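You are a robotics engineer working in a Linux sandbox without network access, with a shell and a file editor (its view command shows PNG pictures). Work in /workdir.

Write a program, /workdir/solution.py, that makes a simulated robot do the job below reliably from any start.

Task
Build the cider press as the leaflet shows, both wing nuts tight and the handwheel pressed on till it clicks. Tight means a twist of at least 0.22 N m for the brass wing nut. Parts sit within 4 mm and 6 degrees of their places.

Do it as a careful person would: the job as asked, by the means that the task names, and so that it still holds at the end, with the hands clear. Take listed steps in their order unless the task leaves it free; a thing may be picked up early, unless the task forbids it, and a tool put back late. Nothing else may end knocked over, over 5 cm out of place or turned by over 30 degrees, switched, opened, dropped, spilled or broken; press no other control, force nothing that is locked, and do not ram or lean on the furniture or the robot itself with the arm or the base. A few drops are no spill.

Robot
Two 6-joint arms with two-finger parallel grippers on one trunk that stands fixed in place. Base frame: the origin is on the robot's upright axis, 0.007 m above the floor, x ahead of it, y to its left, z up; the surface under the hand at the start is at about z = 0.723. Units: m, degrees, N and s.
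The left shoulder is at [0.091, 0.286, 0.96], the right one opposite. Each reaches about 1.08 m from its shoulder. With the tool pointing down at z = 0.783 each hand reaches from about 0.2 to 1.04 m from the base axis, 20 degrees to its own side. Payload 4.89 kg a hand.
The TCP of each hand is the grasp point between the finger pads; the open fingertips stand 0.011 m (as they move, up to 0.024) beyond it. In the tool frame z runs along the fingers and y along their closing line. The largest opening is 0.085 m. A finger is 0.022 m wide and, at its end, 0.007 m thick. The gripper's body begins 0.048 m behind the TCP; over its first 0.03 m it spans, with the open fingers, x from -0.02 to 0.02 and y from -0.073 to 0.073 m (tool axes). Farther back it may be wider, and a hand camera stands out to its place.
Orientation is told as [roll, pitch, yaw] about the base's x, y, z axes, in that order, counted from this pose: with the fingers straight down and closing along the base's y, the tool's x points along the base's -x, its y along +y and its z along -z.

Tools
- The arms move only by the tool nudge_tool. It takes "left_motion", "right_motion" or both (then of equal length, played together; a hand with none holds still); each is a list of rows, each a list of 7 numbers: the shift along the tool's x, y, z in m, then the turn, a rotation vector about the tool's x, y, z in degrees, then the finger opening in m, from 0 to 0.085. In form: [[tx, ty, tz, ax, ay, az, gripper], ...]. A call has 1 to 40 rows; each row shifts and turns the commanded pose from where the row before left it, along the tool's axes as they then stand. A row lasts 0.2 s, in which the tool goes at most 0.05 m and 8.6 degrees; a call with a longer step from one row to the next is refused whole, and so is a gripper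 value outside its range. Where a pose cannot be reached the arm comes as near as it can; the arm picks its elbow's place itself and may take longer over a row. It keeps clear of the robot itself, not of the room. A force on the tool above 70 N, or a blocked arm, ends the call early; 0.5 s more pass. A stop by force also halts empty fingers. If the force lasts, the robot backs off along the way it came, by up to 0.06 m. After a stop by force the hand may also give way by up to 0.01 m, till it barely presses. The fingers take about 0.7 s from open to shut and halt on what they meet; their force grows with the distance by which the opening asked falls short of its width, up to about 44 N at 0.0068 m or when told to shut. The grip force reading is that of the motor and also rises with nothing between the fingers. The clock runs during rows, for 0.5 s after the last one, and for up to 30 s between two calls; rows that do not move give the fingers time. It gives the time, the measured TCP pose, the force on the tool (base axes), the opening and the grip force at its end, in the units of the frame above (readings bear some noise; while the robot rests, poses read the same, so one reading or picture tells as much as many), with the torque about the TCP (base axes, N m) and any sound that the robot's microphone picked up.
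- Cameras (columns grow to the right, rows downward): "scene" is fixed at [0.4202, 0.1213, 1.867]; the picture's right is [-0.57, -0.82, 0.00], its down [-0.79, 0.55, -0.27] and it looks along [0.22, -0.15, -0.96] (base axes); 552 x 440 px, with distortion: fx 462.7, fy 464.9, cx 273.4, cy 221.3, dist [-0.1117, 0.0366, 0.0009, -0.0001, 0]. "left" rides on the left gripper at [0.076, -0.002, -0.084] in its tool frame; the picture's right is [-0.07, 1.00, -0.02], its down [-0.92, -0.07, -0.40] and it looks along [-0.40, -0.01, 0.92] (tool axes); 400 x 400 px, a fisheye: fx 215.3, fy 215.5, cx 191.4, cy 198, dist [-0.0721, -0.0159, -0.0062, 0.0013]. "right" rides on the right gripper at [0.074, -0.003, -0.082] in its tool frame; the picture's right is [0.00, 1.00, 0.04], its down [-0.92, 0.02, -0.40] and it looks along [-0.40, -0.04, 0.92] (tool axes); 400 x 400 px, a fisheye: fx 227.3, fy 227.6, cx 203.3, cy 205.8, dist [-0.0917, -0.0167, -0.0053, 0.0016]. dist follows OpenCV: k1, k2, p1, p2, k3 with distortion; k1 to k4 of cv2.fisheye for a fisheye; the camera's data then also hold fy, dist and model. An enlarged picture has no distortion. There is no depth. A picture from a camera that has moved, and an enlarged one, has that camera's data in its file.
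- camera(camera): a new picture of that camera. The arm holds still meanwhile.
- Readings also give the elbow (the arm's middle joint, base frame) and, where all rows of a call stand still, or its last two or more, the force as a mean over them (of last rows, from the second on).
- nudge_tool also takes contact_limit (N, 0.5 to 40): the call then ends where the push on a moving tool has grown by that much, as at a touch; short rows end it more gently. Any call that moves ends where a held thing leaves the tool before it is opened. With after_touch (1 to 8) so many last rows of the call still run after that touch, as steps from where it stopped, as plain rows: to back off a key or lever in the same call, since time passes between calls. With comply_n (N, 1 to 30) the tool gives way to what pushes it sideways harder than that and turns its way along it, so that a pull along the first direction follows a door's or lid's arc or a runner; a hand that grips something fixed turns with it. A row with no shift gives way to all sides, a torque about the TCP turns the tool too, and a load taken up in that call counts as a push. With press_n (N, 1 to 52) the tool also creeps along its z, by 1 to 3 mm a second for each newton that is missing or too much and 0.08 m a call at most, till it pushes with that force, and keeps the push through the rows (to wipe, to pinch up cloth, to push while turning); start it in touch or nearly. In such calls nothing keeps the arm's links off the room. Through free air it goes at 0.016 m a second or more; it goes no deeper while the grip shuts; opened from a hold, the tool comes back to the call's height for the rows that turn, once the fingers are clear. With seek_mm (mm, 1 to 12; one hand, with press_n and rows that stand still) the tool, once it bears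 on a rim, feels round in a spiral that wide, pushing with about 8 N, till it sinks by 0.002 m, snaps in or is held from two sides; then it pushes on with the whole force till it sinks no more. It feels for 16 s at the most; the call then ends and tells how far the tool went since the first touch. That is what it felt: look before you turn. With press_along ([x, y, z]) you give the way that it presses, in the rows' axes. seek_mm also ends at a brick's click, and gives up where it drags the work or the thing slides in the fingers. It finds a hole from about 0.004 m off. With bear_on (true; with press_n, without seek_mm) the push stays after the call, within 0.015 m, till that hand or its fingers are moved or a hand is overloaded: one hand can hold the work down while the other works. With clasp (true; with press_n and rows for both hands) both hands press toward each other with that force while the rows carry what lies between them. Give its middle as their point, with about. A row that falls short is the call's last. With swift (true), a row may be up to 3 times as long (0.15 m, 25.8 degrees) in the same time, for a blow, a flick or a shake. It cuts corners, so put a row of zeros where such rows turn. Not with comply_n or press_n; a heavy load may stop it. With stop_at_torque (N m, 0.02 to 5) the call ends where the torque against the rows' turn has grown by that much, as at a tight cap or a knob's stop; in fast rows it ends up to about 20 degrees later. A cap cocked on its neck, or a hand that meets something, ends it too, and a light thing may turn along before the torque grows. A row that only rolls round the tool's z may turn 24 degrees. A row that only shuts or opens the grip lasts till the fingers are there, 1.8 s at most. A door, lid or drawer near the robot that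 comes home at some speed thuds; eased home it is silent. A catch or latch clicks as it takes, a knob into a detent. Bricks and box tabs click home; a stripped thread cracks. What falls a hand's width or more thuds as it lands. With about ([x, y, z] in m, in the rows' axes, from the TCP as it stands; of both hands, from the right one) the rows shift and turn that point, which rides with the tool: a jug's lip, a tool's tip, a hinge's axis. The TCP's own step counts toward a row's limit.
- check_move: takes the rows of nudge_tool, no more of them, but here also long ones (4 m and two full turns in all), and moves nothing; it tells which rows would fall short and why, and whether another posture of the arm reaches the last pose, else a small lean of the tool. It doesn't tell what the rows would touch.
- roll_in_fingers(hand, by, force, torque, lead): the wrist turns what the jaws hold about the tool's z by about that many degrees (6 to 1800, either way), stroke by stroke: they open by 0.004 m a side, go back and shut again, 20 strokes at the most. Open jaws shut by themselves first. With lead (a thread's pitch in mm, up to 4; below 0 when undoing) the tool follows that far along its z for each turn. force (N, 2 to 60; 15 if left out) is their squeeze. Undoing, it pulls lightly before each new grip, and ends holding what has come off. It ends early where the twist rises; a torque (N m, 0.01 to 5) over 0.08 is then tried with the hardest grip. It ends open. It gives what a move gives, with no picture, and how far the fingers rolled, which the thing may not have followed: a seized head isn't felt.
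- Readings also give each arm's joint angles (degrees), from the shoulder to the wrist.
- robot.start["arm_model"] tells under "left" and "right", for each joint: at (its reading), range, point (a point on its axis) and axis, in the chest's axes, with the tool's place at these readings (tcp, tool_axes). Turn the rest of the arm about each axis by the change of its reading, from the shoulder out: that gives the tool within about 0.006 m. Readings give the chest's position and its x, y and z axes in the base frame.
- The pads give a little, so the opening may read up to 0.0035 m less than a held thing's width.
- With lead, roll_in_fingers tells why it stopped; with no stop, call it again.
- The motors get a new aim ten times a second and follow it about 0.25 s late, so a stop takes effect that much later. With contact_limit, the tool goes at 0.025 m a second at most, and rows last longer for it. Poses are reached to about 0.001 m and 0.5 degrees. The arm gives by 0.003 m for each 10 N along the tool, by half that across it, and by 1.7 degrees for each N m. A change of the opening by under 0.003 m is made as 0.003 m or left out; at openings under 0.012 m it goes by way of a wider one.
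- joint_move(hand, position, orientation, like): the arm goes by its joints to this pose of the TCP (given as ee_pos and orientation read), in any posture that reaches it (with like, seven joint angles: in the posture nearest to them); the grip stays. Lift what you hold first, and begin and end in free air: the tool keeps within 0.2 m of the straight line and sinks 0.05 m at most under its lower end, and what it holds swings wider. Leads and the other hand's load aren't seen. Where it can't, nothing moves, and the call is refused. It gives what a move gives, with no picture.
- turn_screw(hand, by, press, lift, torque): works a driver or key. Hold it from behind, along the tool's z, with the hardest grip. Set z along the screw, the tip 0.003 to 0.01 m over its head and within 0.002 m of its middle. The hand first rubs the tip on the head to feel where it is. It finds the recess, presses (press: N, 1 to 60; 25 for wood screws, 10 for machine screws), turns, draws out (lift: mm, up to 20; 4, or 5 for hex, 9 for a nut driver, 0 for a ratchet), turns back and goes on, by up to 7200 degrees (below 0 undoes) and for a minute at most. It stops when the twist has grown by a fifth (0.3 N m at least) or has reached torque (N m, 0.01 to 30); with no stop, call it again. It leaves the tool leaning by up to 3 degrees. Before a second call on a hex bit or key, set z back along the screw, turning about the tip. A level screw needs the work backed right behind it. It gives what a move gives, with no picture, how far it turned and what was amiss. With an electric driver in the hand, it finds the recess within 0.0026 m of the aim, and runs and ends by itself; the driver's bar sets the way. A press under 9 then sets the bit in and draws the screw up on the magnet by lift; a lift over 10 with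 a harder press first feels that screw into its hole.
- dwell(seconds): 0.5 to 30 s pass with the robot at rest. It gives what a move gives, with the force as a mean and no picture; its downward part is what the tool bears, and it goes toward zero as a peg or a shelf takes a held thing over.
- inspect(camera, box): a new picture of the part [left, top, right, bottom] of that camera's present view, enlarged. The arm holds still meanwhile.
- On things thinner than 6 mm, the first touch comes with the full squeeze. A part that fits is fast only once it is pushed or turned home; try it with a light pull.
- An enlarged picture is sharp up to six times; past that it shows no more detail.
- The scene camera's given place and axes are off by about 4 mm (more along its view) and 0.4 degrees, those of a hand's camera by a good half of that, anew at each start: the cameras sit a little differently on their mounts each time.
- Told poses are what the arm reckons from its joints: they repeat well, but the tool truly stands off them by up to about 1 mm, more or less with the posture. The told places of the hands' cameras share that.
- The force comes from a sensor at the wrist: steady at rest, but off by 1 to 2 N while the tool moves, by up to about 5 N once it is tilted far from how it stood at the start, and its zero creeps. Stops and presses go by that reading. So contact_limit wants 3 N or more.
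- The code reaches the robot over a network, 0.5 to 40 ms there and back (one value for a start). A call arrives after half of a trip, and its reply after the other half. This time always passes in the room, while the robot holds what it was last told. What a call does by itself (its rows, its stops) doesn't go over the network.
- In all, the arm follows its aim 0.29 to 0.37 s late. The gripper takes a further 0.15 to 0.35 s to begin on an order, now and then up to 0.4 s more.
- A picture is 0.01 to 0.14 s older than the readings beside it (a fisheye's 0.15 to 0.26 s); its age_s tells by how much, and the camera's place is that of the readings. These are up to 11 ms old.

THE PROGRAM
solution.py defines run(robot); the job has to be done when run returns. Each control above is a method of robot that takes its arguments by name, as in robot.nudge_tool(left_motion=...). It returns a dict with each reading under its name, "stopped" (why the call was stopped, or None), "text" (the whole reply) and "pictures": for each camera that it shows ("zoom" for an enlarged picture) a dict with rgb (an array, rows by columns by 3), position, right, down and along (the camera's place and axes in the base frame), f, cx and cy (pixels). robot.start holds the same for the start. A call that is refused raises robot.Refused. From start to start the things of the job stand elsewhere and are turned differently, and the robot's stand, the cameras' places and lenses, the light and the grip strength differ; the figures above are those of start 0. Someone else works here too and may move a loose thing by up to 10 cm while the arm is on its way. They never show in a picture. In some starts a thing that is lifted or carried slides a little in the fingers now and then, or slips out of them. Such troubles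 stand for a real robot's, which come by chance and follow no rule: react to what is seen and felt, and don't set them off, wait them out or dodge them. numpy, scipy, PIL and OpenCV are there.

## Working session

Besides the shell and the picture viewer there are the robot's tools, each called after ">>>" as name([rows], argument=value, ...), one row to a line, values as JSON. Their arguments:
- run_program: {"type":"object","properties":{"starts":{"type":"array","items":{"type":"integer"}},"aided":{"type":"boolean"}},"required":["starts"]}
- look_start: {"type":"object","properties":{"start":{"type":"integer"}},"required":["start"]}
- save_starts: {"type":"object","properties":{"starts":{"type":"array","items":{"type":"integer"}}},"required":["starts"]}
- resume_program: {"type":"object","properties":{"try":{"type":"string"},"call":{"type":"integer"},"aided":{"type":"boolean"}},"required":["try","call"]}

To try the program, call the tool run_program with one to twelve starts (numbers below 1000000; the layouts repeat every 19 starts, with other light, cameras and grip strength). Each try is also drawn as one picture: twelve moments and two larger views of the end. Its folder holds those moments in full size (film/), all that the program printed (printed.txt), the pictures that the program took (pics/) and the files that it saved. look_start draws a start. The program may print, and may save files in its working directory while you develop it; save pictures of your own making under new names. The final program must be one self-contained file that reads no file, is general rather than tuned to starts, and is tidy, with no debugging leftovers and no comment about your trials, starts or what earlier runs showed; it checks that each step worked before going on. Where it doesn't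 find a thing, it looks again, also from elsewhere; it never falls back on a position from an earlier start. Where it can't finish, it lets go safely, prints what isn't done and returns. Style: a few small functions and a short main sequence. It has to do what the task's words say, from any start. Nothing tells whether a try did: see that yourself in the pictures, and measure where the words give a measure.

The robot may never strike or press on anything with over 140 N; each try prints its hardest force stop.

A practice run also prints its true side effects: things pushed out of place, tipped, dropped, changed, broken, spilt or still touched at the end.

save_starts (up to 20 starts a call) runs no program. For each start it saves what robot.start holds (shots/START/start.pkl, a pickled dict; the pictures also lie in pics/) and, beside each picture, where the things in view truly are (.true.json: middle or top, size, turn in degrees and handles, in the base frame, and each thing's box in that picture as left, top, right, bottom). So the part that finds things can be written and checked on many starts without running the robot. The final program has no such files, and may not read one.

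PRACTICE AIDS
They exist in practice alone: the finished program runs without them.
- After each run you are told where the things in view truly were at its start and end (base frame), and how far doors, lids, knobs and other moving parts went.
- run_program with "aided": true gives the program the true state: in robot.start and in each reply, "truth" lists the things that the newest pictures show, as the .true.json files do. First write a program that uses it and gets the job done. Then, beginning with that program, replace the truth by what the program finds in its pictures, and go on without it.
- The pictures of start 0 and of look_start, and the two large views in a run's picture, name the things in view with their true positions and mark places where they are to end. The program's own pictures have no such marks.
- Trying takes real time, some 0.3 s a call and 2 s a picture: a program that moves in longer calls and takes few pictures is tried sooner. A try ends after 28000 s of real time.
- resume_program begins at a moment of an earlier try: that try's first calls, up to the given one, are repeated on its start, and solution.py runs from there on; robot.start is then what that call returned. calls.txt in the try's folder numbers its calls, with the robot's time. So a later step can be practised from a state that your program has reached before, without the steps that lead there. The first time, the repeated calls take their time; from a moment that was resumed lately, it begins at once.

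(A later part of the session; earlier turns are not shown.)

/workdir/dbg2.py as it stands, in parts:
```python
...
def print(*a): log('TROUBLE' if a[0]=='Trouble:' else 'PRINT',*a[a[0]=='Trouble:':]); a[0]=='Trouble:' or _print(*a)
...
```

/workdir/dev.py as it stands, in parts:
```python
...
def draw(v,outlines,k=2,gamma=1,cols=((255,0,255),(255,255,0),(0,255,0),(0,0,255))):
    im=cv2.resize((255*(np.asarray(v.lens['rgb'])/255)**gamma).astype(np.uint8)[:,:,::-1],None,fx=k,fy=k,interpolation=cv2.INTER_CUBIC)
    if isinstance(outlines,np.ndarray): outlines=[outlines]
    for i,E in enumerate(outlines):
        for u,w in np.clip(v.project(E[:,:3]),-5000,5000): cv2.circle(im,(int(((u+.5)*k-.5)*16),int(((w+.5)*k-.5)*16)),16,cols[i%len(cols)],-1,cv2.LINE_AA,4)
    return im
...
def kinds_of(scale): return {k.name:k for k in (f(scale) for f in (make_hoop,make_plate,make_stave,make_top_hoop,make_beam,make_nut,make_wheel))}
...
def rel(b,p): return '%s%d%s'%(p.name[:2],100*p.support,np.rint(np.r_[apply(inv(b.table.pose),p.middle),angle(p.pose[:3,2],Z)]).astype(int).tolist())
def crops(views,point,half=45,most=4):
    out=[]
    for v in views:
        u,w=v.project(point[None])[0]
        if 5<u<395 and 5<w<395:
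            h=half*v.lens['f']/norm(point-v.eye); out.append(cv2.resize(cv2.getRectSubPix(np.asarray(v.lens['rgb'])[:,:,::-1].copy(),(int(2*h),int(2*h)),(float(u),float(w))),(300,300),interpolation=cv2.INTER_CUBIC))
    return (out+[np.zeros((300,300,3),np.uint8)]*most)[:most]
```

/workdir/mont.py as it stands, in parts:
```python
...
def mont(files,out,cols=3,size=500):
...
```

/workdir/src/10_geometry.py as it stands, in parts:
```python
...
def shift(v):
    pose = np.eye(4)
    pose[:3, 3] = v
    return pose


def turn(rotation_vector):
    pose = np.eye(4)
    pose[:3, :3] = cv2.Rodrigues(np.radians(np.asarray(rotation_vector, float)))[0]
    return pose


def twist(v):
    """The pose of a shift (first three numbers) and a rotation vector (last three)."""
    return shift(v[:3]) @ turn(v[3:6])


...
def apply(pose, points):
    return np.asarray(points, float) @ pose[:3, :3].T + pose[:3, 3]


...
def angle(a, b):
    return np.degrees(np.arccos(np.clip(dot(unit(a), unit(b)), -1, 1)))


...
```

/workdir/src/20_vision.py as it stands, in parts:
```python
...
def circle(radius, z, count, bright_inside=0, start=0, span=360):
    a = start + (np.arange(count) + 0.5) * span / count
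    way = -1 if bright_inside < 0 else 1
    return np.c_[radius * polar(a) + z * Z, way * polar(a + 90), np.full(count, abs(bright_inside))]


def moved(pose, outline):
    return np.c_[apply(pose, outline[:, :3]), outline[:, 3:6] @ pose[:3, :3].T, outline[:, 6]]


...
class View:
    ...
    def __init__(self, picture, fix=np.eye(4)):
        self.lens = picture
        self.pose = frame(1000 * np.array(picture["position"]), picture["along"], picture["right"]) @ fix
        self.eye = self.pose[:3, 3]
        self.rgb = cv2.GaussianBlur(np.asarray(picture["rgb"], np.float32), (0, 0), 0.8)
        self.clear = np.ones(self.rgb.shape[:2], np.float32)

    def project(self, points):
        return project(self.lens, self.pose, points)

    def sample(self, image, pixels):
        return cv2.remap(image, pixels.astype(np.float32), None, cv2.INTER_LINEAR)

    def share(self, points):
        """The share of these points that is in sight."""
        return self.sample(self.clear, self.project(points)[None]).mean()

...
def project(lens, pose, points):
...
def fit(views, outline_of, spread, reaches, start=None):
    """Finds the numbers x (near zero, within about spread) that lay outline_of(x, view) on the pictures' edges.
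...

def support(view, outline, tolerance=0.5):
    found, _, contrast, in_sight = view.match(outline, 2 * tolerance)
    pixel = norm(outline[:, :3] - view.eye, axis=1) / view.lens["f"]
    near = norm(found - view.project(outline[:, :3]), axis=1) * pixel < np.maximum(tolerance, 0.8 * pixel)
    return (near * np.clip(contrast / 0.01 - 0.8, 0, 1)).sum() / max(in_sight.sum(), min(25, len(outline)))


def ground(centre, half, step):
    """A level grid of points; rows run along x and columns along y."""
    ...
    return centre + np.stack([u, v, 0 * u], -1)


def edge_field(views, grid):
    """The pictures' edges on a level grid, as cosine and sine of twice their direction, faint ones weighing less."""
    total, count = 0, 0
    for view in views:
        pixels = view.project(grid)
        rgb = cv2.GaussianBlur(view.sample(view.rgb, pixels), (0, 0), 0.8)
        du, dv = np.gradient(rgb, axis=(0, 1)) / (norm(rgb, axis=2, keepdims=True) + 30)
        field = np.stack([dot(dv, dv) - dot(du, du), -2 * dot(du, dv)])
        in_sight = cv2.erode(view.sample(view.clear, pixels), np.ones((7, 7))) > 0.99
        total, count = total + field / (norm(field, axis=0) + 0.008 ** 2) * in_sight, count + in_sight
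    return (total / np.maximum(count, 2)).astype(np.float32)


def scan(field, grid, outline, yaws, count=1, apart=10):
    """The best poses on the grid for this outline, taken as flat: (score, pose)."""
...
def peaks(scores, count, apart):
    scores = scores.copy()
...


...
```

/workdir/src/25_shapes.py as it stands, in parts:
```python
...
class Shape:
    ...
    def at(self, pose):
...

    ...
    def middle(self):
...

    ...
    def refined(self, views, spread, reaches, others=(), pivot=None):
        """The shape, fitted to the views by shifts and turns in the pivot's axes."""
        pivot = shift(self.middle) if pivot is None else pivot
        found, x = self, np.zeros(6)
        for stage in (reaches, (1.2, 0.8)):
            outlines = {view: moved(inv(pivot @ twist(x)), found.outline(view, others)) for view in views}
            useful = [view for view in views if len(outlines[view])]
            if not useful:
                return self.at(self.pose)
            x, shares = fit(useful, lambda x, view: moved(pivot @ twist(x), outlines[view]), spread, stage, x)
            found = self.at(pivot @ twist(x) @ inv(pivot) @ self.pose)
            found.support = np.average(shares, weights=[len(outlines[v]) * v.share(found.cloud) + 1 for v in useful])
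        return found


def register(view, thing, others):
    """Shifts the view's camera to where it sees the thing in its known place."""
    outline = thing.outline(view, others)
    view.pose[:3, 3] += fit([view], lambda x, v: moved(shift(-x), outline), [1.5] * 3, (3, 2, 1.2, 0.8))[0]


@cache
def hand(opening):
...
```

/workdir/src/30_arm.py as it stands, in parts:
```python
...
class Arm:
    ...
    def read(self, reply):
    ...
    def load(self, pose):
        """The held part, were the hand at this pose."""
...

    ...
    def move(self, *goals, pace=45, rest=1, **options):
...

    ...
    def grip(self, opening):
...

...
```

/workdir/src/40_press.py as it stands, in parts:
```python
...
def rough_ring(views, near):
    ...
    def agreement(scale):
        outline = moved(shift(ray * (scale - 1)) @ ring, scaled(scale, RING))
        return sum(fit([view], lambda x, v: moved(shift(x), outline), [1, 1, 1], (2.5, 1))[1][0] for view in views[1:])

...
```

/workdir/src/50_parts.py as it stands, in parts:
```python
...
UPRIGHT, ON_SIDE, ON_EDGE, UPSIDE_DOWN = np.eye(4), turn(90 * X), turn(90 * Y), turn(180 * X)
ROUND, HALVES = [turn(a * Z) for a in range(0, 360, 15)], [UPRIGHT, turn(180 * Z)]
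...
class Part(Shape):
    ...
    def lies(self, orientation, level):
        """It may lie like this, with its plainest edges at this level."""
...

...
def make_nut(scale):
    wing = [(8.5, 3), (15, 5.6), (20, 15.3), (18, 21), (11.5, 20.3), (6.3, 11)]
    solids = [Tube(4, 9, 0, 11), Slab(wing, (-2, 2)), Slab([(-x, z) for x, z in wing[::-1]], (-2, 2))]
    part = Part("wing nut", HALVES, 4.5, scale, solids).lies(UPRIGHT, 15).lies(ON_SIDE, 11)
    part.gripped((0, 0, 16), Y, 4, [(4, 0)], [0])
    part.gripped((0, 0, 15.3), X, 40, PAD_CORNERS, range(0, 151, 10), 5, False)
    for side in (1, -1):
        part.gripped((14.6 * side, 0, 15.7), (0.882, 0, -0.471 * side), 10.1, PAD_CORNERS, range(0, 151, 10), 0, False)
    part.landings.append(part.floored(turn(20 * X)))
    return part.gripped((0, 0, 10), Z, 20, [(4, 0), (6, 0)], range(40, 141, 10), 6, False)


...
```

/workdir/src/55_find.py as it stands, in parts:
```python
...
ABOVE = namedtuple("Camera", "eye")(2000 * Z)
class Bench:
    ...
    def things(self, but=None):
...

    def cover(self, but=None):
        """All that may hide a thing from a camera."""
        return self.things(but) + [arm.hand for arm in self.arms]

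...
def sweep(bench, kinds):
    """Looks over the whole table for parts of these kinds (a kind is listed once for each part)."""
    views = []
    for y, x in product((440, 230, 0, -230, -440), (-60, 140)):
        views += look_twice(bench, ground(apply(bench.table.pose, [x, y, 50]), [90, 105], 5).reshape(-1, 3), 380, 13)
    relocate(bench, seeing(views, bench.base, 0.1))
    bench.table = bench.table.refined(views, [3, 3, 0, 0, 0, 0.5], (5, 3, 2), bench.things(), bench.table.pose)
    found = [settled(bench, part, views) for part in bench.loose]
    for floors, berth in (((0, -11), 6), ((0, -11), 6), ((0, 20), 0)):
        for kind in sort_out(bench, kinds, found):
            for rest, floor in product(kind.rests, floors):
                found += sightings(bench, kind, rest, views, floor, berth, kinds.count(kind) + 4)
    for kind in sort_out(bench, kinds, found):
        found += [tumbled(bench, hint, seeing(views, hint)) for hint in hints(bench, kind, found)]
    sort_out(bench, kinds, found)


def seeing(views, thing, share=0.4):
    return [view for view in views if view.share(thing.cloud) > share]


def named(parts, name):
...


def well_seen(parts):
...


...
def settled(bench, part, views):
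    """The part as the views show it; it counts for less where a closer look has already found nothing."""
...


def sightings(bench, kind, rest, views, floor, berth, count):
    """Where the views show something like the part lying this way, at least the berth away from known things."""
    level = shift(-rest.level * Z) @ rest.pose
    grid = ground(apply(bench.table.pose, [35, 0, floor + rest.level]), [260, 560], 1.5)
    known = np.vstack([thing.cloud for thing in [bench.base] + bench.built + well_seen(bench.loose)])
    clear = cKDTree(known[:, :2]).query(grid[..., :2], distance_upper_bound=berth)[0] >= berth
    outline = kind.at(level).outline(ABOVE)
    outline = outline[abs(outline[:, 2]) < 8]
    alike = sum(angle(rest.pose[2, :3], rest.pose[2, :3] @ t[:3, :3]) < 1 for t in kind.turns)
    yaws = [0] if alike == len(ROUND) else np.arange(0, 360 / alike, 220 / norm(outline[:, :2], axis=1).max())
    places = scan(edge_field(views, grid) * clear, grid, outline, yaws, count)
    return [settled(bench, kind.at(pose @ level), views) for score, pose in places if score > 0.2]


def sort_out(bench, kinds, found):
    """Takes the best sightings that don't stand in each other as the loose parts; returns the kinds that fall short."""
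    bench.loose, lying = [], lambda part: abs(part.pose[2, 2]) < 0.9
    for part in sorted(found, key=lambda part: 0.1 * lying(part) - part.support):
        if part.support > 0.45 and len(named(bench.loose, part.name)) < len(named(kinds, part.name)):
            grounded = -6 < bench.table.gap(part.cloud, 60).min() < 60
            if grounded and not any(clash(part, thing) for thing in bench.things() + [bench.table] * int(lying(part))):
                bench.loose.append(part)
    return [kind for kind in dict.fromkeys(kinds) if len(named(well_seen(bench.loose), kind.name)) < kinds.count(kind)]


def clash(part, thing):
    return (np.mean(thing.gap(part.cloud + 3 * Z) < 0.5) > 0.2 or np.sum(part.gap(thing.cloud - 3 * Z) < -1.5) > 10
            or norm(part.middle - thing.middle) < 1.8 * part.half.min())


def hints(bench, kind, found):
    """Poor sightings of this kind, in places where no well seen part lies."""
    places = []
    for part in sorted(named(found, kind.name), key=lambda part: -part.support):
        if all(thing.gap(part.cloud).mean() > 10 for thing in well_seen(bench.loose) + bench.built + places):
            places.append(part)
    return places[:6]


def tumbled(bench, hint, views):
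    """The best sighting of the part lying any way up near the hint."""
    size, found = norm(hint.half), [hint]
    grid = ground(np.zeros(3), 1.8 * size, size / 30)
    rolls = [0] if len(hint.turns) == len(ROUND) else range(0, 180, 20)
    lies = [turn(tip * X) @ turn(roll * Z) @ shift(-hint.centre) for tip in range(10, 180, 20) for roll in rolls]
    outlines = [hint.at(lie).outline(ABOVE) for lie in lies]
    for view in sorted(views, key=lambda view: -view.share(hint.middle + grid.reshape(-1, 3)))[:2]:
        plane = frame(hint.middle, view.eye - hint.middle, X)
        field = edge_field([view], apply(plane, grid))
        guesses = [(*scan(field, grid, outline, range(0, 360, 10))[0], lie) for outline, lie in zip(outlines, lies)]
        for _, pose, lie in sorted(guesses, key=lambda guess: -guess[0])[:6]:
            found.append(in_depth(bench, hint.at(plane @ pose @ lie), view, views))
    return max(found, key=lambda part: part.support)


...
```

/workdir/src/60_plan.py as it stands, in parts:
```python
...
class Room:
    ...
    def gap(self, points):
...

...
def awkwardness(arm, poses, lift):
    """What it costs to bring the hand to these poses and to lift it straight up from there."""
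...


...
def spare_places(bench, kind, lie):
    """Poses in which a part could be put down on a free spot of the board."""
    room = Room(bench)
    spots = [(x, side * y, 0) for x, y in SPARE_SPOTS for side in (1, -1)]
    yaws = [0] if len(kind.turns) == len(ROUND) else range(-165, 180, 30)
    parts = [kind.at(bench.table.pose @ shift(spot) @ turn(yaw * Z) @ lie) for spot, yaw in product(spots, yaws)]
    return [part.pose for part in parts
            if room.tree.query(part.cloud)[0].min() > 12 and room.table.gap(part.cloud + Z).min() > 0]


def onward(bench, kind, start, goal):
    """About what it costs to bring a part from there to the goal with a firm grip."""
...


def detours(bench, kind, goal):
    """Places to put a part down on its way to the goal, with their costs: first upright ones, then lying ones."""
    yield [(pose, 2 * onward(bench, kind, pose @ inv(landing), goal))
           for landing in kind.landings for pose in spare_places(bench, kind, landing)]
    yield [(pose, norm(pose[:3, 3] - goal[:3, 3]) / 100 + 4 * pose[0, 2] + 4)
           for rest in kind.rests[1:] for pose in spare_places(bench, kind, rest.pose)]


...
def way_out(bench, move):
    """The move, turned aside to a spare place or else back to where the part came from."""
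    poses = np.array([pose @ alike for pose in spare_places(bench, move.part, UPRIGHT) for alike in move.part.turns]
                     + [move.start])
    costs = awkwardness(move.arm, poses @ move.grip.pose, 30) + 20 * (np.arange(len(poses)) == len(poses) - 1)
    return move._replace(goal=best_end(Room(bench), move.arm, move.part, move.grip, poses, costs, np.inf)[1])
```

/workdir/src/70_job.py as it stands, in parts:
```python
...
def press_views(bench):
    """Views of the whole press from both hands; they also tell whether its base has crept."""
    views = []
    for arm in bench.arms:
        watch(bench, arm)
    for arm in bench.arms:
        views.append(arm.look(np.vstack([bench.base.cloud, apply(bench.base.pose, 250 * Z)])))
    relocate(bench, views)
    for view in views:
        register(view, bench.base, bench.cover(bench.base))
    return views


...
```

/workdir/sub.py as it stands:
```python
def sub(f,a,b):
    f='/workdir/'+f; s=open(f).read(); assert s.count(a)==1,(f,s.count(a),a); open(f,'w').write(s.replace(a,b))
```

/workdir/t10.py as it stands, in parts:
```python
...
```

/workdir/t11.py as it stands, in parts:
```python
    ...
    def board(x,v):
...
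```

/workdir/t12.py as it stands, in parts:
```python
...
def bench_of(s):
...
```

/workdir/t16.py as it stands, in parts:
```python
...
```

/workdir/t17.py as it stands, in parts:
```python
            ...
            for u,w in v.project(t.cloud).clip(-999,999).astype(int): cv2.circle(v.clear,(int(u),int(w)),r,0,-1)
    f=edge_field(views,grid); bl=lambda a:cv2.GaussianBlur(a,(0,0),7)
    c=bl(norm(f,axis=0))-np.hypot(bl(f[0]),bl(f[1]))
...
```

View /workdir/v/m.png

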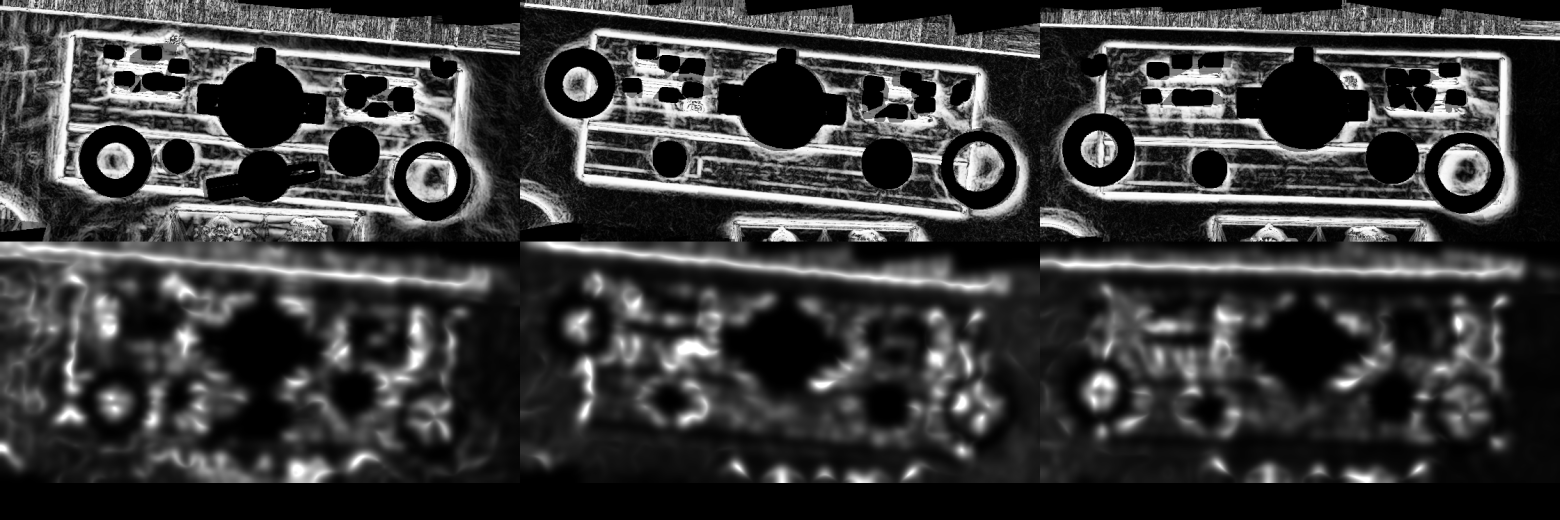

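```bash
cd /workdir && python3 - <<'EOF'
from sub import sub
sub('src/20_vision.py','def edge_field(views, grid):','def edge_field(views, grid, faint=0.008):')
sub('src/20_vision.py','+ 0.008 ** 2)','+ faint ** 2)')
sub('t17.py','f=edge_field(views,grid)','f=ef(views,grid,0.03)')
sub('t17.py','ims=[]','''ims=[]
src=open('src/20_vision.py').read(); src=src[src.index('def edge_field'):src.index('def scan')].replace('edge_field','ef').replace('np.gradient(rgb,','np.gradient(rgb-cv2.GaussianBlur(rgb,(0,0),2),'); exec(src)''')
sub('t17.py','2*c]','8*c]')
EOF
OMP_NUM_THREADS=1 python3 t17.py
```

```text
[(0.44, [253.0, 104.0]), (0.35, [-121.0, -205.0]), (0.32, [283.0, 137.0]), (0.31, [227.0, 227.0]), (0.3, [283.0, -18.0]), (0.29, [-174.0, -510.0]), (0.28, [191.0, -411.0]), (0.27, [256.0, -65.0])]
[(0.46, [22.0, -187.0]), (0.44, [292.0, 30.0]), (0.39, [276.0, 196.0]), (0.33, [239.0, 306.0]), (0.26, [268.0, -71.0]), (0.23, [86.0, -405.0]), (0.22, [187.0, -409.0]), (0.19, [-177.0, 280.0])]
[(0.47, [282.0, 142.0]), (0.35, [296.0, -62.0]), (0.27, [255.0, 263.0]), (0.26, [-54.0, 108.0]), (0.23, [256.0, -174.0]), (0.23, [-174.0, -505.0]), (0.2, [-172.0, 278.0]), (0.2, [-172.0, 463.0])]
```

View /workdir/v/m.png

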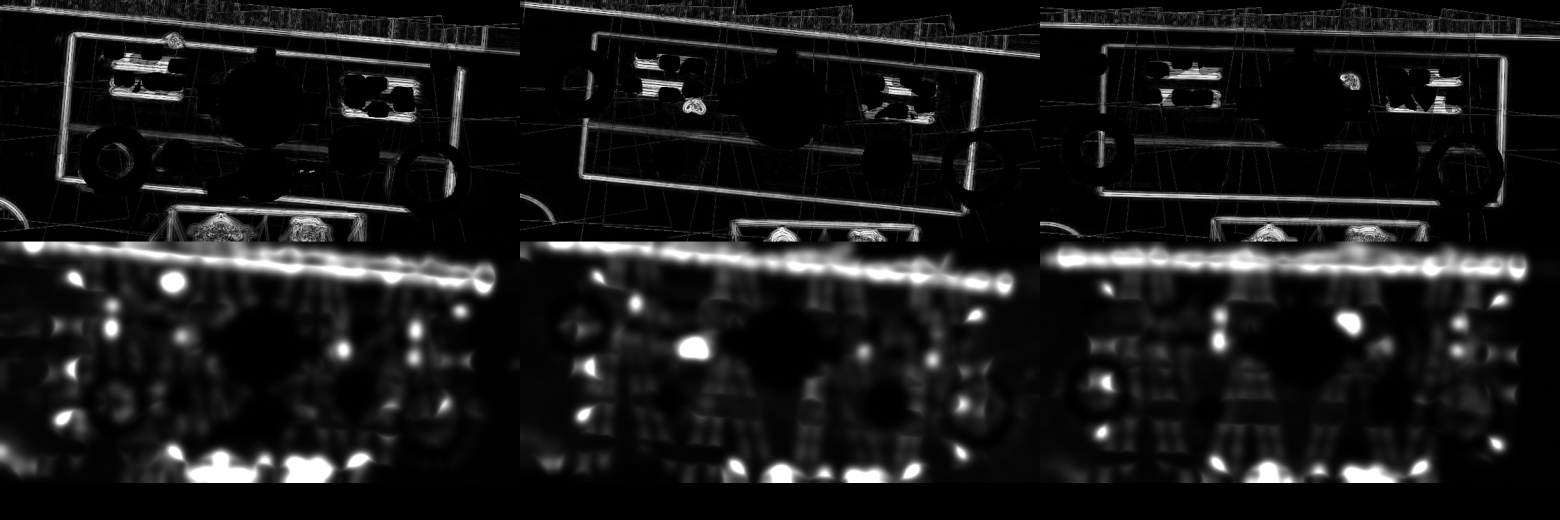

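```bash
cd /workdir && python3 - <<'EOF'
from sub import sub
sub('src/20_vision.py','def edge_field(views, grid, faint=0.008):','def edge_field(views, grid, faint=0.005):')
sub('src/20_vision.py','np.gradient(rgb, axis','np.gradient(rgb - cv2.GaussianBlur(rgb, (0, 0), 2), axis')
sub('src/20_vision.py','''        return cv2.remap(image, pixels.astype(np.float32), None, cv2.INTER_LINEAR)
''','''        return cv2.remap(image, pixels.astype(np.float32), None, cv2.INTER_LINEAR, borderMode=cv2.BORDER_REPLICATE)

    def without(self, things):
        """The view with these things blanked out."""
        view = copy(self)
        view.clear, cloud = self.clear.copy(), np.vstack([thing.cloud for thing in things])
        radius = int(3.5 * self.lens["f"] / norm(cloud - self.eye, axis=1).min())
        for pixel in self.project(cloud).clip(-999, 999).astype(int).tolist():
            cv2.circle(view.clear, pixel, radius, 0, -1)
        return view
''')
sub('src/20_vision.py','self.clear = np.ones(self.rgb.shape[:2], np.float32)','self.clear = np.pad(np.ones_like(self.rgb[2:, 2:, 0]), 1)')
sub('src/50_parts.py','.lies(UPRIGHT, 15).lies(ON_SIDE, 11)','.lies(UPRIGHT, 15).lies(ON_SIDE, 11).lies(turn(125 * X), 10)')
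s=open('src/55_find.py').read()
a=s.index("    for floors, berth in"); b=s.index("def seeing")
s=s[:a]+'''    for floors, blank in (((0, -11), True), ((0, -11), True), ((0, 20), False)):
        missing = sort_out(bench, kinds, found)
        unexplained = [view.without(bench.known()) for view in views] if blank and missing else views
        for kind, floor in product(missing, floors):
            places = sightings(bench, kind, unexplained, floor, kinds.count(kind) + 2)
            found += [settled(bench, part, views) for part in places]
    for kind in sort_out(bench, kinds, found):
        found += [tumbled(bench, kind.at(shift(point - kind.centre)), views) for point in oddities(bench, views)]
    sort_out(bench, kinds, found)


'''+s[b:]
a=s.index("def sightings"); b=s.index("def sort_out")
s=s[:a]+'''def sightings(bench, kind, views, floor, count):
    """Where the views show something like the part lying at this height over the board."""
    for rest in kind.rests:
        level, grid = shift(-rest.level * Z) @ rest.pose, bench.grid(floor + rest.level)
        outline = kind.at(level).outline(ABOVE)
        outline = outline[abs(outline[:, 2]) < 8]
        alike = sum(angle(rest.pose[2, :3], rest.pose[2, :3] @ t[:3, :3]) < 1 for t in kind.turns)
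        yaws = [0] if alike == len(ROUND) else np.arange(0, 360 / alike, 220 / norm(outline[:, :2], axis=1).max())
        for score, pose in scan(edge_field(views, grid), grid, outline, yaws, count):
            if score > 0.2:
                yield kind.at(pose @ level)


'''+s[b:]
a=s.index("def hints"); b=s.index("def tumbled")
s=s[:a]+'''def oddities(bench, views):
    """Points on the table round which edges of several directions show that belong to no known thing."""
    grid, blur = bench.grid(6), lambda image: cv2.GaussianBlur(image, (0, 0), 7)
    field = edge_field([view.without(bench.known() + [bench.table]) for view in views], grid, 0.025)
    field *= (bench.table.gap(grid - 30 * Z) < 0) & (bench.table.gap(grid + [25, 0, 10]) > 0)
    corners = blur(norm(field, axis=0)) - 0.9 * np.hypot(*map(blur, field))
    return [grid[cell] for _, cell in peaks(corners, 4, 20)]


'''+s[b:]
s=s.replace("    size, found = norm(hint.half), [hint]\n","    size, views, found = norm(hint.half), seeing(views, hint), [hint]\n")
s=s.replace('''    def cover(self, but=None):''','''    def known(self):
        return [self.base] + self.built + well_seen(self.loose)

    def grid(self, height):
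        return ground(apply(self.table.pose, [35, 0, height]), [260, 560], 1.5)

    def cover(self, but=None):''')
open('src/55_find.py','w').write(s)
sub('src/60_plan.py','''    """Poses in which a part could be put down on a free spot of the board."""''','''    """Poses in which a part could be put down on a free spot of the board, with the cost of a crowded spot."""''')
sub('src/60_plan.py','''    return [part.pose for part in parts
''','''    return [(part.pose, max(90 - room.tree.query(part.middle + 70 * Z)[0], 0) / 4) for part in parts
''')
sub('src/60_plan.py','''    yield [(pose, 2 * onward(bench, kind, pose @ inv(landing), goal))
           for landing in kind.landings for pose in spare_places(bench, kind, landing)]
    yield [(pose, norm(pose[:3, 3] - goal[:3, 3]) / 100 + 4 * pose[0, 2] + 4)
           for rest in kind.rests[1:] for pose in spare_places(bench, kind, rest.pose)]''','''    yield [(pose, cost + 2 * onward(bench, kind, pose @ inv(landing), goal))
           for landing in kind.landings for pose, cost in spare_places(bench, kind, landing)]
    yield [(pose, cost + norm(pose[:3, 3] - goal[:3, 3]) / 100 + 4 * pose[0, 2] + 4)
           for rest in kind.rests[1:] for pose, cost in spare_places(bench, kind, rest.pose)]''')
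sub('src/60_plan.py','''    poses = np.array([pose @ alike for pose in spare_places(bench, move.part, UPRIGHT) for alike in move.part.turns]
                     + [move.start])
    costs = awkwardness(move.arm, poses @ move.grip.pose, 30) + 20 * (np.arange(len(poses)) == len(poses) - 1)
''','''    places = spare_places(bench, move.part, UPRIGHT) + [(move.start, 20)]
    poses, tolls = map(np.array, zip(*[(pose @ alike, cost) for pose, cost in places for alike in move.part.turns]))
    costs = awkwardness(move.arm, poses @ move.grip.pose, 30) + tolls
''')
EOF
export OMP_NUM_THREADS=1; (python3 t16.py 019_start4 209 54; python3 t16.py 019_start10 153 67; python3 t16.py 019_start0 166 70;  python3 t12.py 1 2 4 6) & (rm -f v/loose*.pkl; python3 t12.py 3 9 10 13 18 26); wait
```

```text
019_start4 70 s 17 of 17 table [-1.17 -0.17  0.24] 0.49 ['wi74[68, -153, 12, 2]', 'bl61[136, 453, 11, 6]']
019_start10 12 s 18 of 18 table [-0.91  0.04 -0.03] 0.52 ['wi74[-64, 382, 10, 1]', 'st61[0, -437, 5, 8]', 'oa61[-83, -303, 49, 2]', 'wi64[23, -186, 7, 125]']
019_start0 12 s 18 of 18 table [-0.44  3.73 -0.21] 0.50 ['wi74[-70, -449, -5, 90]', 'wi64[-54, 102, 9, 124]']
sweep 85 s 19 [58, 57, 66, 57] [(66, array([-121., -198.,    7.]), array([ 50., -36., -16.])), (57, array([-113.,  382.,    9.]), array([12., 78.,  2.]))]
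3 [749.  76.] blL c11 w3 t1/0 | oaL c11 w21 t0/0 REST 15s | wiL c20 w10 t34/37 REST 2s | wiR c26 w10 t62/31 REST 4s
sweep 28 s 19 [58, 57, 56, 61] [(73, array([-115.,  351.,    8.]), array([-3., 87.,  0.])), (61, array([-113., -316.,    8.]), array([-3., 84., -5.]))]
9 [776.  78.] blL c10 w3 t1/0 | oaL c11 w10 t0/0 | oaR c13 w10 t0/0 2s | stR c10 w17 t0/0 | scR c16 w27 t30/30 | wiL c26 w41 t30/40 REST 6s | wiR c22 w10 t33/45 REST 6s | haR c11 w57 t8/10
sweep 98 s 19 [60, 69, 52, 62] [(69, array([ -37., -408.,    5.]), array([-12.,  78.,   3.])), (62, array([-104.,  355.,    6.]), array([-23.,  67.,  -1.]))]
1 [777. 174.] blL c11 w3 t1/0 | oaL c11 w10 t0/0 | stR c11 w17 t0/0 | wiL c26 w10 t21/61 REST 4s | wiL c31 w10 t9/61 REST 4s | wiL c12 w4 t0/0 | haR c13 w56 t17/20
sweep 29 s 19 [62, 71, 58, 58] [(71, array([-54., 443.,  -2.]), array([-3., 87.,  2.])), (58, array([  20., -180.,    8.]), array([ 0., 88.,  2.]))]
10 [771. -60.] blL c12 w3 t7/0 | oaR c12 w9 t6/0 | oaR c10 w9 t6/0 | stR c11 w17 t8/0 | scR c14 w26 t10/10 | wiR c28 w10 t9/61 REST 3s | wiL c10 w4 t0/0 | wiL c31 w10 t17/53 REST 4s
sweep 41 s 19 [62, 60, 70, 57] [(70, array([-111.,  420.,   -1.]), array([11., 79.,  1.])), (57, array([-126., -278.,   -3.]), array([22., 68., -2.]))]
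2 [812.  67.] blL c12 w3 t7/0 | oaL c10 w9 t5/5 | oaR c15 w9 t1/0 4s | scL c23 w15 t21/20 | wiL c28 w39 t15/60 REST 5s | wiR c25 w10 t35/20 REST 11s | wiR c23 w10 t10/61 REST 4s | haR c11 w54 t8/10
sweep 46 s 19 [58, 57, 59, 47] [(71, array([189., 226.,   7.]), array([-13.,  77.,   0.])), (59, array([-130., -380.,   -5.]), array([-13.,  76.,  -1.]))]
13 [732. 116.] blL c11 w3 t3/0 | oaR c23 w21 t40/40 REST 24s | wiL c33 w10 t13/70 REST 3s | wiL c17 w40 t0/0 REST | wiL c111 w40 t14/70 REST 21s | wiL c12 w4 t0/0
sweep 89 s 19 [68, 63, 64, 63] [(64, array([  64., -177.,    8.]), array([-19.,  70.,  -2.])), (63, array([-10., 391.,   6.]), array([-17.,  73.,   1.]))]
4 [798.  32.] blL c12 w3 t7/0 | oaL c10 w10 t5/5 | stR c11 w17 t9/0 | scL c22 w15 t20/20 | wiL c25 w10 t15/61 REST 3s | wiR c25 w10 t18/61 REST 2s
sweep 88 s 19 [58, 57, 55, 52] [(70, array([ -36., -444.,   -4.]), array([-1., 89.,  0.])), (52, array([-128.,  392.,   -1.]), array([ 1., -1., 88.]))]
18 [800. -25.] blL c12 w3 t7/0 | oaR c10 w10 t0/0 | oaR c11 w21 t6/0 REST 23s | stR c10 w17 t0/0 | scR c26 w15 t25/25 | wiL c22 w4 t2/0 | wiR c25 w40 t30/40 REST 4s
sweep 31 s 19 [58, 67, 66, 59] [(67, array([ -75., -357.,    8.]), array([-14.,  76.,   2.])), (66, array([-105.,  261.,    8.]), array([18., 72., -2.]))]
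26 [817.  66.] blL c11 w3 t1/0 | drL c11 w15 t9/10 | oaL c10 w9 t1/0 | oaR c10 w9 t5/5 | oaR c27 w21 t29/60 REST 8s | stR c10 w16 t0/0 | scL c31 w15 t30/30 | wiL c26 w10 t21/53 REST 2s | wiR c23 w10 t16/53 REST 3s | haR c12 w54 t16/20
sweep 106 s 19 [66, 65, 46, 46] [(66, array([-45., 438.,  -2.]), array([-16.,  74.,  -1.])), (65, array([ 180., -199.,    9.]), array([ -9.,  66., -22.]))]
6 [763. -44.] blL c11 w3 t1/0 | stR c10 w17 t0/0 | scR c15 w27 t21/20 | wiL c26 w10 t15/61 REST 3s | wiR c18 w10 t4/20 REST 4s | wiR c22 w10 t10/61 REST 3s
```

```bash
cd /workdir && cat > t18.py <<'EOF'
from t12 import *
for s in (1,2,3,4,6,9,10,13,18,26):
    B,sc,views,tr=load(s); K=kinds_of(sc); P=[K[n].at(p) for n,p in L(f'v/loose{s}')]; C=np.array([1000*np.array(x['centre']) for x in tr]); M=np.array([p.middle for p in P])
    print(s,'missed',[(x['name'][:3],apply(inv(B),c).round()) for x,c in zip(tr,C) if norm(M-c,axis=1).min()>8],'false',[(p.name[:3],apply(inv(B),p.middle).round(),round(angle(p.pose[:3,2],Z))) for p in P if p.name[0] not in 'wh' and norm(C-p.middle,axis=1).min()>8],'last',[p.name[:3] for p in P[-4:]])
EOF
python3 t18.py
```

```text
1 missed [] false [] last ['oak', 'win', 'bla', 'win']
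2 missed [] false [] last ['ste', 'bla', 'win', 'win']
3 missed [] false [] last ['oak', 'bla', 'win', 'win']
4 missed [] false [] last ['oak', 'bla', 'win', 'win']
6 missed [('scr', array([164.,  27.,  44.])), ('oak', array([-70., 172.,  50.]))] false [('oak', array([-164., -457.,   52.]), 6), ('scr', array([167.,  30.,  36.]), 1)] last ['win', 'win', 'ste', 'scr']
9 missed [] false [] last ['scr', 'oak', 'oak', 'win']
10 missed [('oak', array([-82., 273.,  50.])), ('oak', array([   7., -243.,   50.]))] false [('oak', array([-167., -465.,   36.]), 6), ('oak', array([-167., -433.,   40.]), 6), ('dra', array([104., 238.,  16.]), 2)] last ['dra', 'win', 'ste', 'win']
13 missed [] false [] last ['scr', 'oak', 'win', 'bla']
18 missed [('oak', array([-50., 299.,  50.])), ('oak', array([-26., 181.,  50.]))] false [('oak', array([-165., -451.,   41.]), 6), ('oak', array([-165., -431.,   40.]), 6)] last ['oak', 'oak', 'oak', 'win']
26 missed [('oak', array([-80., 295.,  49.]))] false [('oak', array([ -61., -210.,   11.]), 91)] last ['bla', 'win', 'win', 'oak']
```

```bash
cd /workdir && python3 - <<'EOF'
from sub import sub
sub('src/20_vision.py','''def edge_field(views, grid, faint=0.005):
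    """The pictures' edges on a level grid, as cosine and sine of twice their direction, faint ones weighing less."""
    total, count = 0, 0''','''def edge_field(views, grid, crisp=False):
    """The pictures' edges on a level grid, as cosine and sine of twice their direction; crisp leaves shadows out."""
    total, count, faint = 0, 0, 0.025 if crisp else 0.008''')
sub('src/20_vision.py','np.gradient(rgb - cv2.GaussianBlur(rgb, (0, 0), 2), axis=(0, 1)) / (norm(rgb, axis=2, keepdims=True) + 30)','np.gradient(detail, axis=(0, 1)) / (norm(rgb, axis=2, keepdims=True) + 30)')
sub('src/20_vision.py','        du, dv = np','        detail = rgb - crisp * cv2.GaussianBlur(rgb, (0, 0), 2)\n        du, dv = np')
sub('src/55_find.py','grid, 0.025)','grid, crisp=True)')
sub('src/55_find.py','kinds.count(kind) + 2','kinds.count(kind) + 4')
sub('src/55_find.py','''            grounded = -6 < bench.table.gap(part.cloud, 60).min() < 60
            if grounded and not any(clash(part, thing) for thing in bench.things() + [bench.table] * int(lying(part))):
''','''            solid = bench.things() + [bench.table] * int(lying(part))
            if on_table(bench, part) and not any(clash(part, thing) for thing in solid):
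''')
sub('src/55_find.py','''def clash(''','''def on_table(bench, part):
    under = np.r_[part.middle[:2], bench.table.pose[2, 3] - 35]
    return -6 < bench.table.gap(part.cloud, 60).min() < 60 and bench.table.gap(under[None])[0] < -5


def clash(''')
EOF
export OMP_NUM_THREADS=1; rm -f v/loose*.pkl; (python3 -c "
from t12 import *
for s in (1,2,4,6,26): bench_of(s)" | cut -c1-40) & (python3 -c "
from t12 import *
for s in (3,9,10,13,18): bench_of(s)"| cut -c1-40); wait; python3 t18.py | cut -c1-150
```

```text
sweep 105 s 19 [60, 69, 52, 62] [(69, ar
sweep 33 s 19 [62, 70, 60, 57] [(70, arr
sweep 29 s 19 [70, 58, 63, 59] [(63, arr
sweep 96 s 19 [65, 65, 47, 47] [(65, arr
sweep 30 s 19 [63, 72, 58, 66] [(72, arr
sweep 91 s 19 [59, 56, 64, 57] [(64, arr
sweep 43 s 19 [58, 57, 55, 62] [(73, arr
sweep 30 s 19 [61, 71, 57, 58] [(71, arr
sweep 30 s 19 [60, 58, 57, 59] [(71, arr
sweep 136 s 19 [57, 57, 64, 54] [(70, ar
1 missed [] false [] last ['oak', 'win', 'bla', 'win']
2 missed [] false [] last ['ste', 'win', 'bla', 'win']
3 missed [] false [] last ['oak', 'bla', 'win', 'win']
4 missed [] false [] last ['oak', 'bla', 'win', 'win']
6 missed [] false [] last ['win', 'win', 'ste', 'scr']
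9 missed [] false [] last ['scr', 'oak', 'oak', 'win']
10 missed [] false [('dra', array([105., 239.,  12.]), 0)] last ['dra', 'win', 'ste', 'win']
13 missed [] false [] last ['scr', 'oak', 'bla', 'win']
18 missed [('oak', array([-50., 299.,  50.]))] false [('oak', array([ 194., -377.,    3.]), 80)] last ['oak', 'bla', 'oak', 'win']
26 missed [] false [] last ['oak', 'win', 'bla', 'win']
```

```bash
cd /workdir && cat > t17.py <<'EOF'
from t12 import *
ims=[]
b,_=bench_of(6); views=load(6)[2]
for n in ('screw beam','steel top hoop'):
    p=named(b.loose,n)[0]; vs=seeing(views,p); print(n,[(round(float(v.share(p.cloud)),2),round(float(support(v,p.outline(v))),2)) for v in vs]); ims+=[draw(v,p.outline(v)) for v in vs[:2]]
b,_=bench_of(18); B,sc,views,tr=load(18); ims+=crops(views,apply(B,[-50,299,70]),70,2)
k=kinds_of(sc)['oak stave']
for fl in (0,-11):
  for i,p in enumerate(sightings(b,k,views,fl,16)):
    if norm(p.middle-apply(B,[-50,299,50]))<20: q=settled(b,p,views); print(i,rel(b,p),rel(b,q),[rel(b,t) for t in b.loose if clash(q,t)])
mont(ims,'v/m.png',3,480)
EOF
OMP_NUM_THREADS=1 python3 t17.py
```

```text
screw beam [(1.0, 0.51), (1.0, 0.43)]
steel top hoop [(0.51, 0.19), (0.47, 0.59), (1.0, 0.19), (1.0, 0.72), (0.4, 0.58), (0.48, 0.65)]
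14 oa0[-53, 297, 50, 0] oa53[-51, 299, 48, 2] []
```

View /workdir/v/m.png

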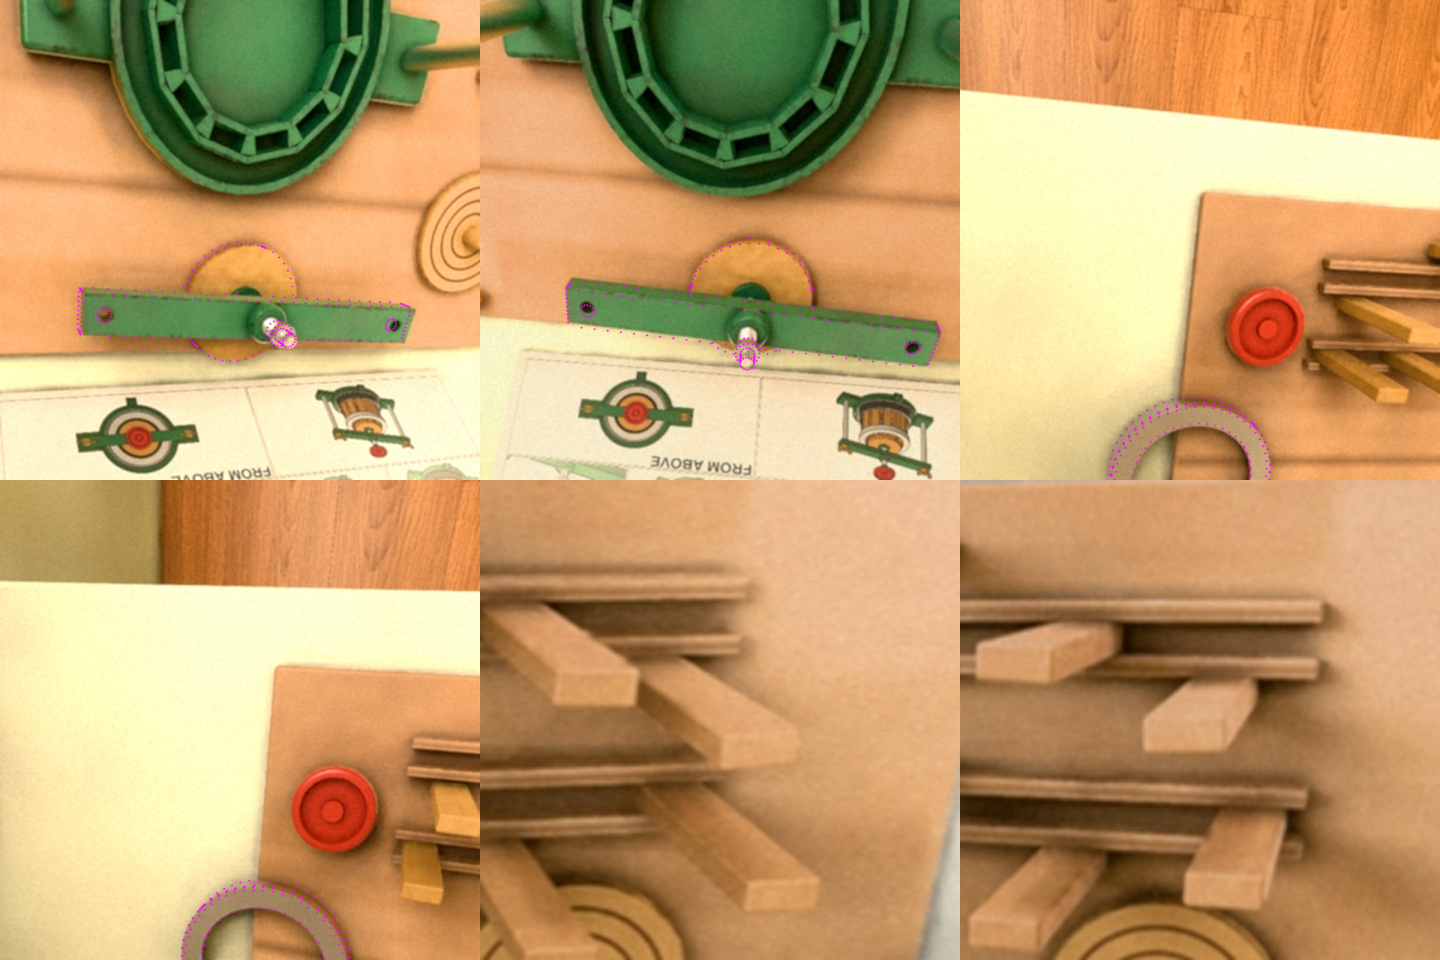

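```bash
cd /workdir && cat > t17.py <<'EOF'
from t12 import *
b,_=bench_of(6); B,sc,views,tr=load(6)
for p in [b.base]+b.loose[:3]+b.loose[-2:]:
    vs=seeing(views,p,.7); print(getattr(p,'name','base')[:4],[(views.index(v),round(float(support(v,p.outline(v))),2),fit([v],lambda x,v,o=p.outline(v):moved(shift(x),o),[3,3,0],(5,3,2,1))[0][:2].round(1).tolist()) for v in vs])
for p in b.loose[-2:]:
    t=[x for x in tr if x['name']==p.name][0]; print(p.middle,angle(p.pose[:3,2],Z),t['centre'],t['tilt']); vs=seeing(views,p)
    for k in range(3): p=p.refined(vs,[3,3,5,10,10,10],(5,4,3,2,1.5)); print('   ',p.middle,angle(p.pose[:3,2],Z),p.support)
    for dz in (-6,6): q=p.at(shift(dz*Z)@p.pose).refined(vs,[3,3,5,10,10,10],(5,4,3,2,1.5)); print(' z ',q.middle,angle(q.pose[:3,2],Z),q.support)
EOF
OMP_NUM_THREADS=1 python3 t17.py
```

```text
base [(16, 0.27, [-1.0, 1.1]), (17, 0.36, [-0.6, 1.0])]
oak  [(12, 0.79, [0.0, 0.0]), (13, 0.89, [-0.0, -0.0])]
oak  [(0, 0.76, [0.0, 0.1]), (1, 0.9, [-0.0, -0.0])]
oak  [(0, 0.69, [0.4, -0.8]), (1, 0.82, [0.3, -0.1]), (4, 0.77, [0.1, 0.1]), (5, 0.71, [0.1, -0.9])]
stee [(10, 0.19, [1.3, 1.0]), (11, 0.72, [0.0, 0.0])]
scre [(18, 0.51, [0.5, 1.6]), (19, 0.43, [-1.5, 0.1])]
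[ 831.16 -462.73  739.62] 0.5188578894535638 [0.831, -0.464, 0.741] 0
    [ 831.15 -462.72  739.65] 0.4980863030138745 0.474508443591375
    [ 831.15 -462.71  739.72] 0.5762952577970912 0.4784496193175371
    [ 831.15 -462.72  739.72] 0.504258287262705 0.4816977768052382
 z  [ 831.16 -462.73  739.69] 0.4921320036384095 0.4747163282819235
 z  [ 831.16 -462.71  739.77] 0.5279957879210788 0.4740759058338894
[930.06 -31.01 776.89] 0.9392766476650534 [0.929, -0.031, 0.777] 0
    [930.07 -31.   776.87] 1.0223168518255827 0.4784635930262334
    [930.12 -31.03 776.89] 0.9226120120775766 0.48875107289765424
    [930.08 -31.   776.9 ] 0.9628514785876174 0.4848365151513964
 z  [931.87 -30.9  770.85] 0.6552744883969597 0.45810694440798205
 z  [929.96 -31.09 777.9 ] 1.0983960033614968 0.44763987401801203
```

```bash
cd /workdir && python3 - <<'EOF'
from sub import sub
sub('src/25_shapes.py','''        found, x = self, np.zeros(6)
        for stage in (reaches, (1.2, 0.8)):
            outlines = {view: moved(inv(pivot @ twist(x)), found.outline(view, others)) for view in views}
            useful = [view for view in views if len(outlines[view])]
            if not useful:
                return self.at(self.pose)
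            x, shares = fit(useful, lambda x, view: moved(pivot @ twist(x), outlines[view]), spread, stage, x)
            found = self.at(pivot @ twist(x) @ inv(pivot) @ self.pose)
            found.support = np.average(shares, weights=[len(outlines[v]) * v.share(found.cloud) + 1 for v in useful])
        return found
''','''        found, x = self, np.zeros(6)
        for stage in (reaches, (1.5, 1)):
            outlines = {view: moved(inv(pivot @ twist(x)), found.outline(view, others)) for view in views}
            views = [view for view in views if len(outlines[view])]
            if not views:
                return self.at(self.pose)
            x, _ = fit(views, lambda x, view: moved(pivot @ twist(x), outlines[view]), spread, stage, x)
            found = self.at(pivot @ twist(x) @ inv(pivot) @ self.pose)
        shares = [wander(view, moved(pivot @ twist(x), outlines[view]), 0.5, (1.5, 1))[1] for view in views]
        found.support = np.average(shares, weights=[len(outlines[v]) * v.share(found.cloud) + 1 for v in views])
        return found
''')
sub('src/25_shapes.py','''def register(view, thing, others):
    """Shifts the view's camera to where it sees the thing in its known place."""
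    outline = thing.outline(view, others)
    view.pose[:3, 3] += fit([view], lambda x, v: moved(shift(-x), outline), [1.5] * 3, (3, 2, 1.2, 0.8))[0]


''','')
sub('src/20_vision.py','''def support(''','''def wander(view, outline, spread, reaches):
    """The shift that lays the outline on this view's edges, and the share of it that then lies on them."""
    x, shares = fit([view], lambda x, _: moved(shift(x), outline), [spread] * 3, reaches)
    return x, shares[0]


def support(''')
sub('src/40_press.py','sum(fit([view], lambda x, v: moved(shift(x), outline), [1, 1, 1], (2.5, 1))[1][0] for view in views[1:])','sum(wander(view, outline, 1, (2.5, 1))[1] for view in views[1:])')
sub('src/70_job.py','register(view, bench.base, bench.cover(bench.base))','view.pose[:3, 3] -= wander(view, bench.base.outline(view, bench.cover(bench.base)), 1.5, (3, 2, 1))[0]')
EOF
cat > t19.py <<'EOF'
from t12 import *
import dev
for s in map(int,sys.argv[1:]):
    B,sc,views,tr=load(s); K=kinds_of(sc); b,steps=bench_of(s); kinds=[st.kind for st in steps]
    C=[(x['name'],1000*np.array(x['centre'])) for x in tr]+[(p.name,p.middle) for p in b.loose if p.name[0] in 'whd']
    b.base=b.base.at(B); b.loose=[]; it=iter([views]+[[]]*20); dev.look_twice=lambda *a:next(it); F=[]
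    def so(b,k,f): F[:]=f; return sort_out(b,k,f)
    dev.sort_out=so; t=time.time(); sweep(b,kinds); t=time.time()-t
    true=lambda p:any(n==p.name and norm(c-p.middle)<8 for n,c in C); good=[p for p in b.loose if true(p)]
    false=[p for p in F if not true(p) and on_table(b,p) and not any(clash(p,t) for t in good+[b.base]+[b.table]*int(abs(p.pose[2,2])<.9))]
    print(s,'%.0fs'%t,len(good),'base %.2f'%b.base.support,[rel(b,p)[:4] for p in sorted(good,key=lambda p:p.support)[:4]],'| false',*[rel(b,p) for p in sorted(false,key=lambda p:-p.support)[:3]],flush=True)
EOF
export OMP_NUM_THREADS=1; python3 t19.py 1 2 4 6 26 & python3 t19.py 3 9 10 13 18; wait
```

```text
3 100s 19 base 0.67 ['oa59', 'oa59', 'wi62', 'oa63'] | false oa60[-66, -247, 8, 90] oa57[215, 182, -8, 90] oa56[211, 178, 0, 101]
1 100s 19 base 0.64 ['bl62', 'oa64', 'oa64', 'wi65'] | false oa49[-29, -221, 41, 1] oa47[-18, 227, 36, 3] wi47[-39, -418, 32, 94]
2 33s 19 base 0.76 ['wi63', 'sc66', 'oa67', 'oa68'] | false oa60[-65, 253, 9, 92] oa59[208, 180, 5, 87] oa55[207, 189, 6, 86]
9 44s 19 base 0.67 ['oa56', 'oa58', 'oa62', 'sc62'] | false oa54[-162, 142, 51, 7] oa52[-28, -212, 52, 0] oa52[-28, -212, 52, 0]
4 34s 19 base 0.75 ['wi61', 'wi67', 'oa69', 'bl70'] | false oa44[137, 423, 15, 91] oa41[212, 46, 2, 90] oa40[-63, 428, -1, 90]
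10 35s 19 base 0.79 ['wi58', 'oa63', 'oa67', 'st67'] | false oa57[-65, 267, 14, 102] oa57[-9, -255, 14, 87] oa50[-66, 214, 50, 2]
13 35s 19 base 0.75 ['bl59', 'wi61', 'oa65', 'sc67'] | false oa52[-38, -189, 47, 1] oa50[-35, -185, 36, 3] oa48[-17, 218, 38, 1]
18 33s 17 base 0.71 ['oa55', 'bl57', 'oa60', 'oa63'] | false oa65[-62, 427, -3, 89] wi58[-126, 392, -1, 2] oa57[151, 424, 8, 89]
6 93s 19 base 0.66 ['sc48', 'oa60', 'oa61', 'st62'] | false oa52[-67, 246, 15, 90] oa51[-67, 235, 11, 85] oa47[-160, 383, 38, 5]
26 33s 19 base 0.71 ['ha66', 'oa66', 'sc67', 'st70'] | false oa59[-61, -211, 11, 91] oa52[-65, -210, 13, 89] oa45[-10, -229, 38, 3]
```

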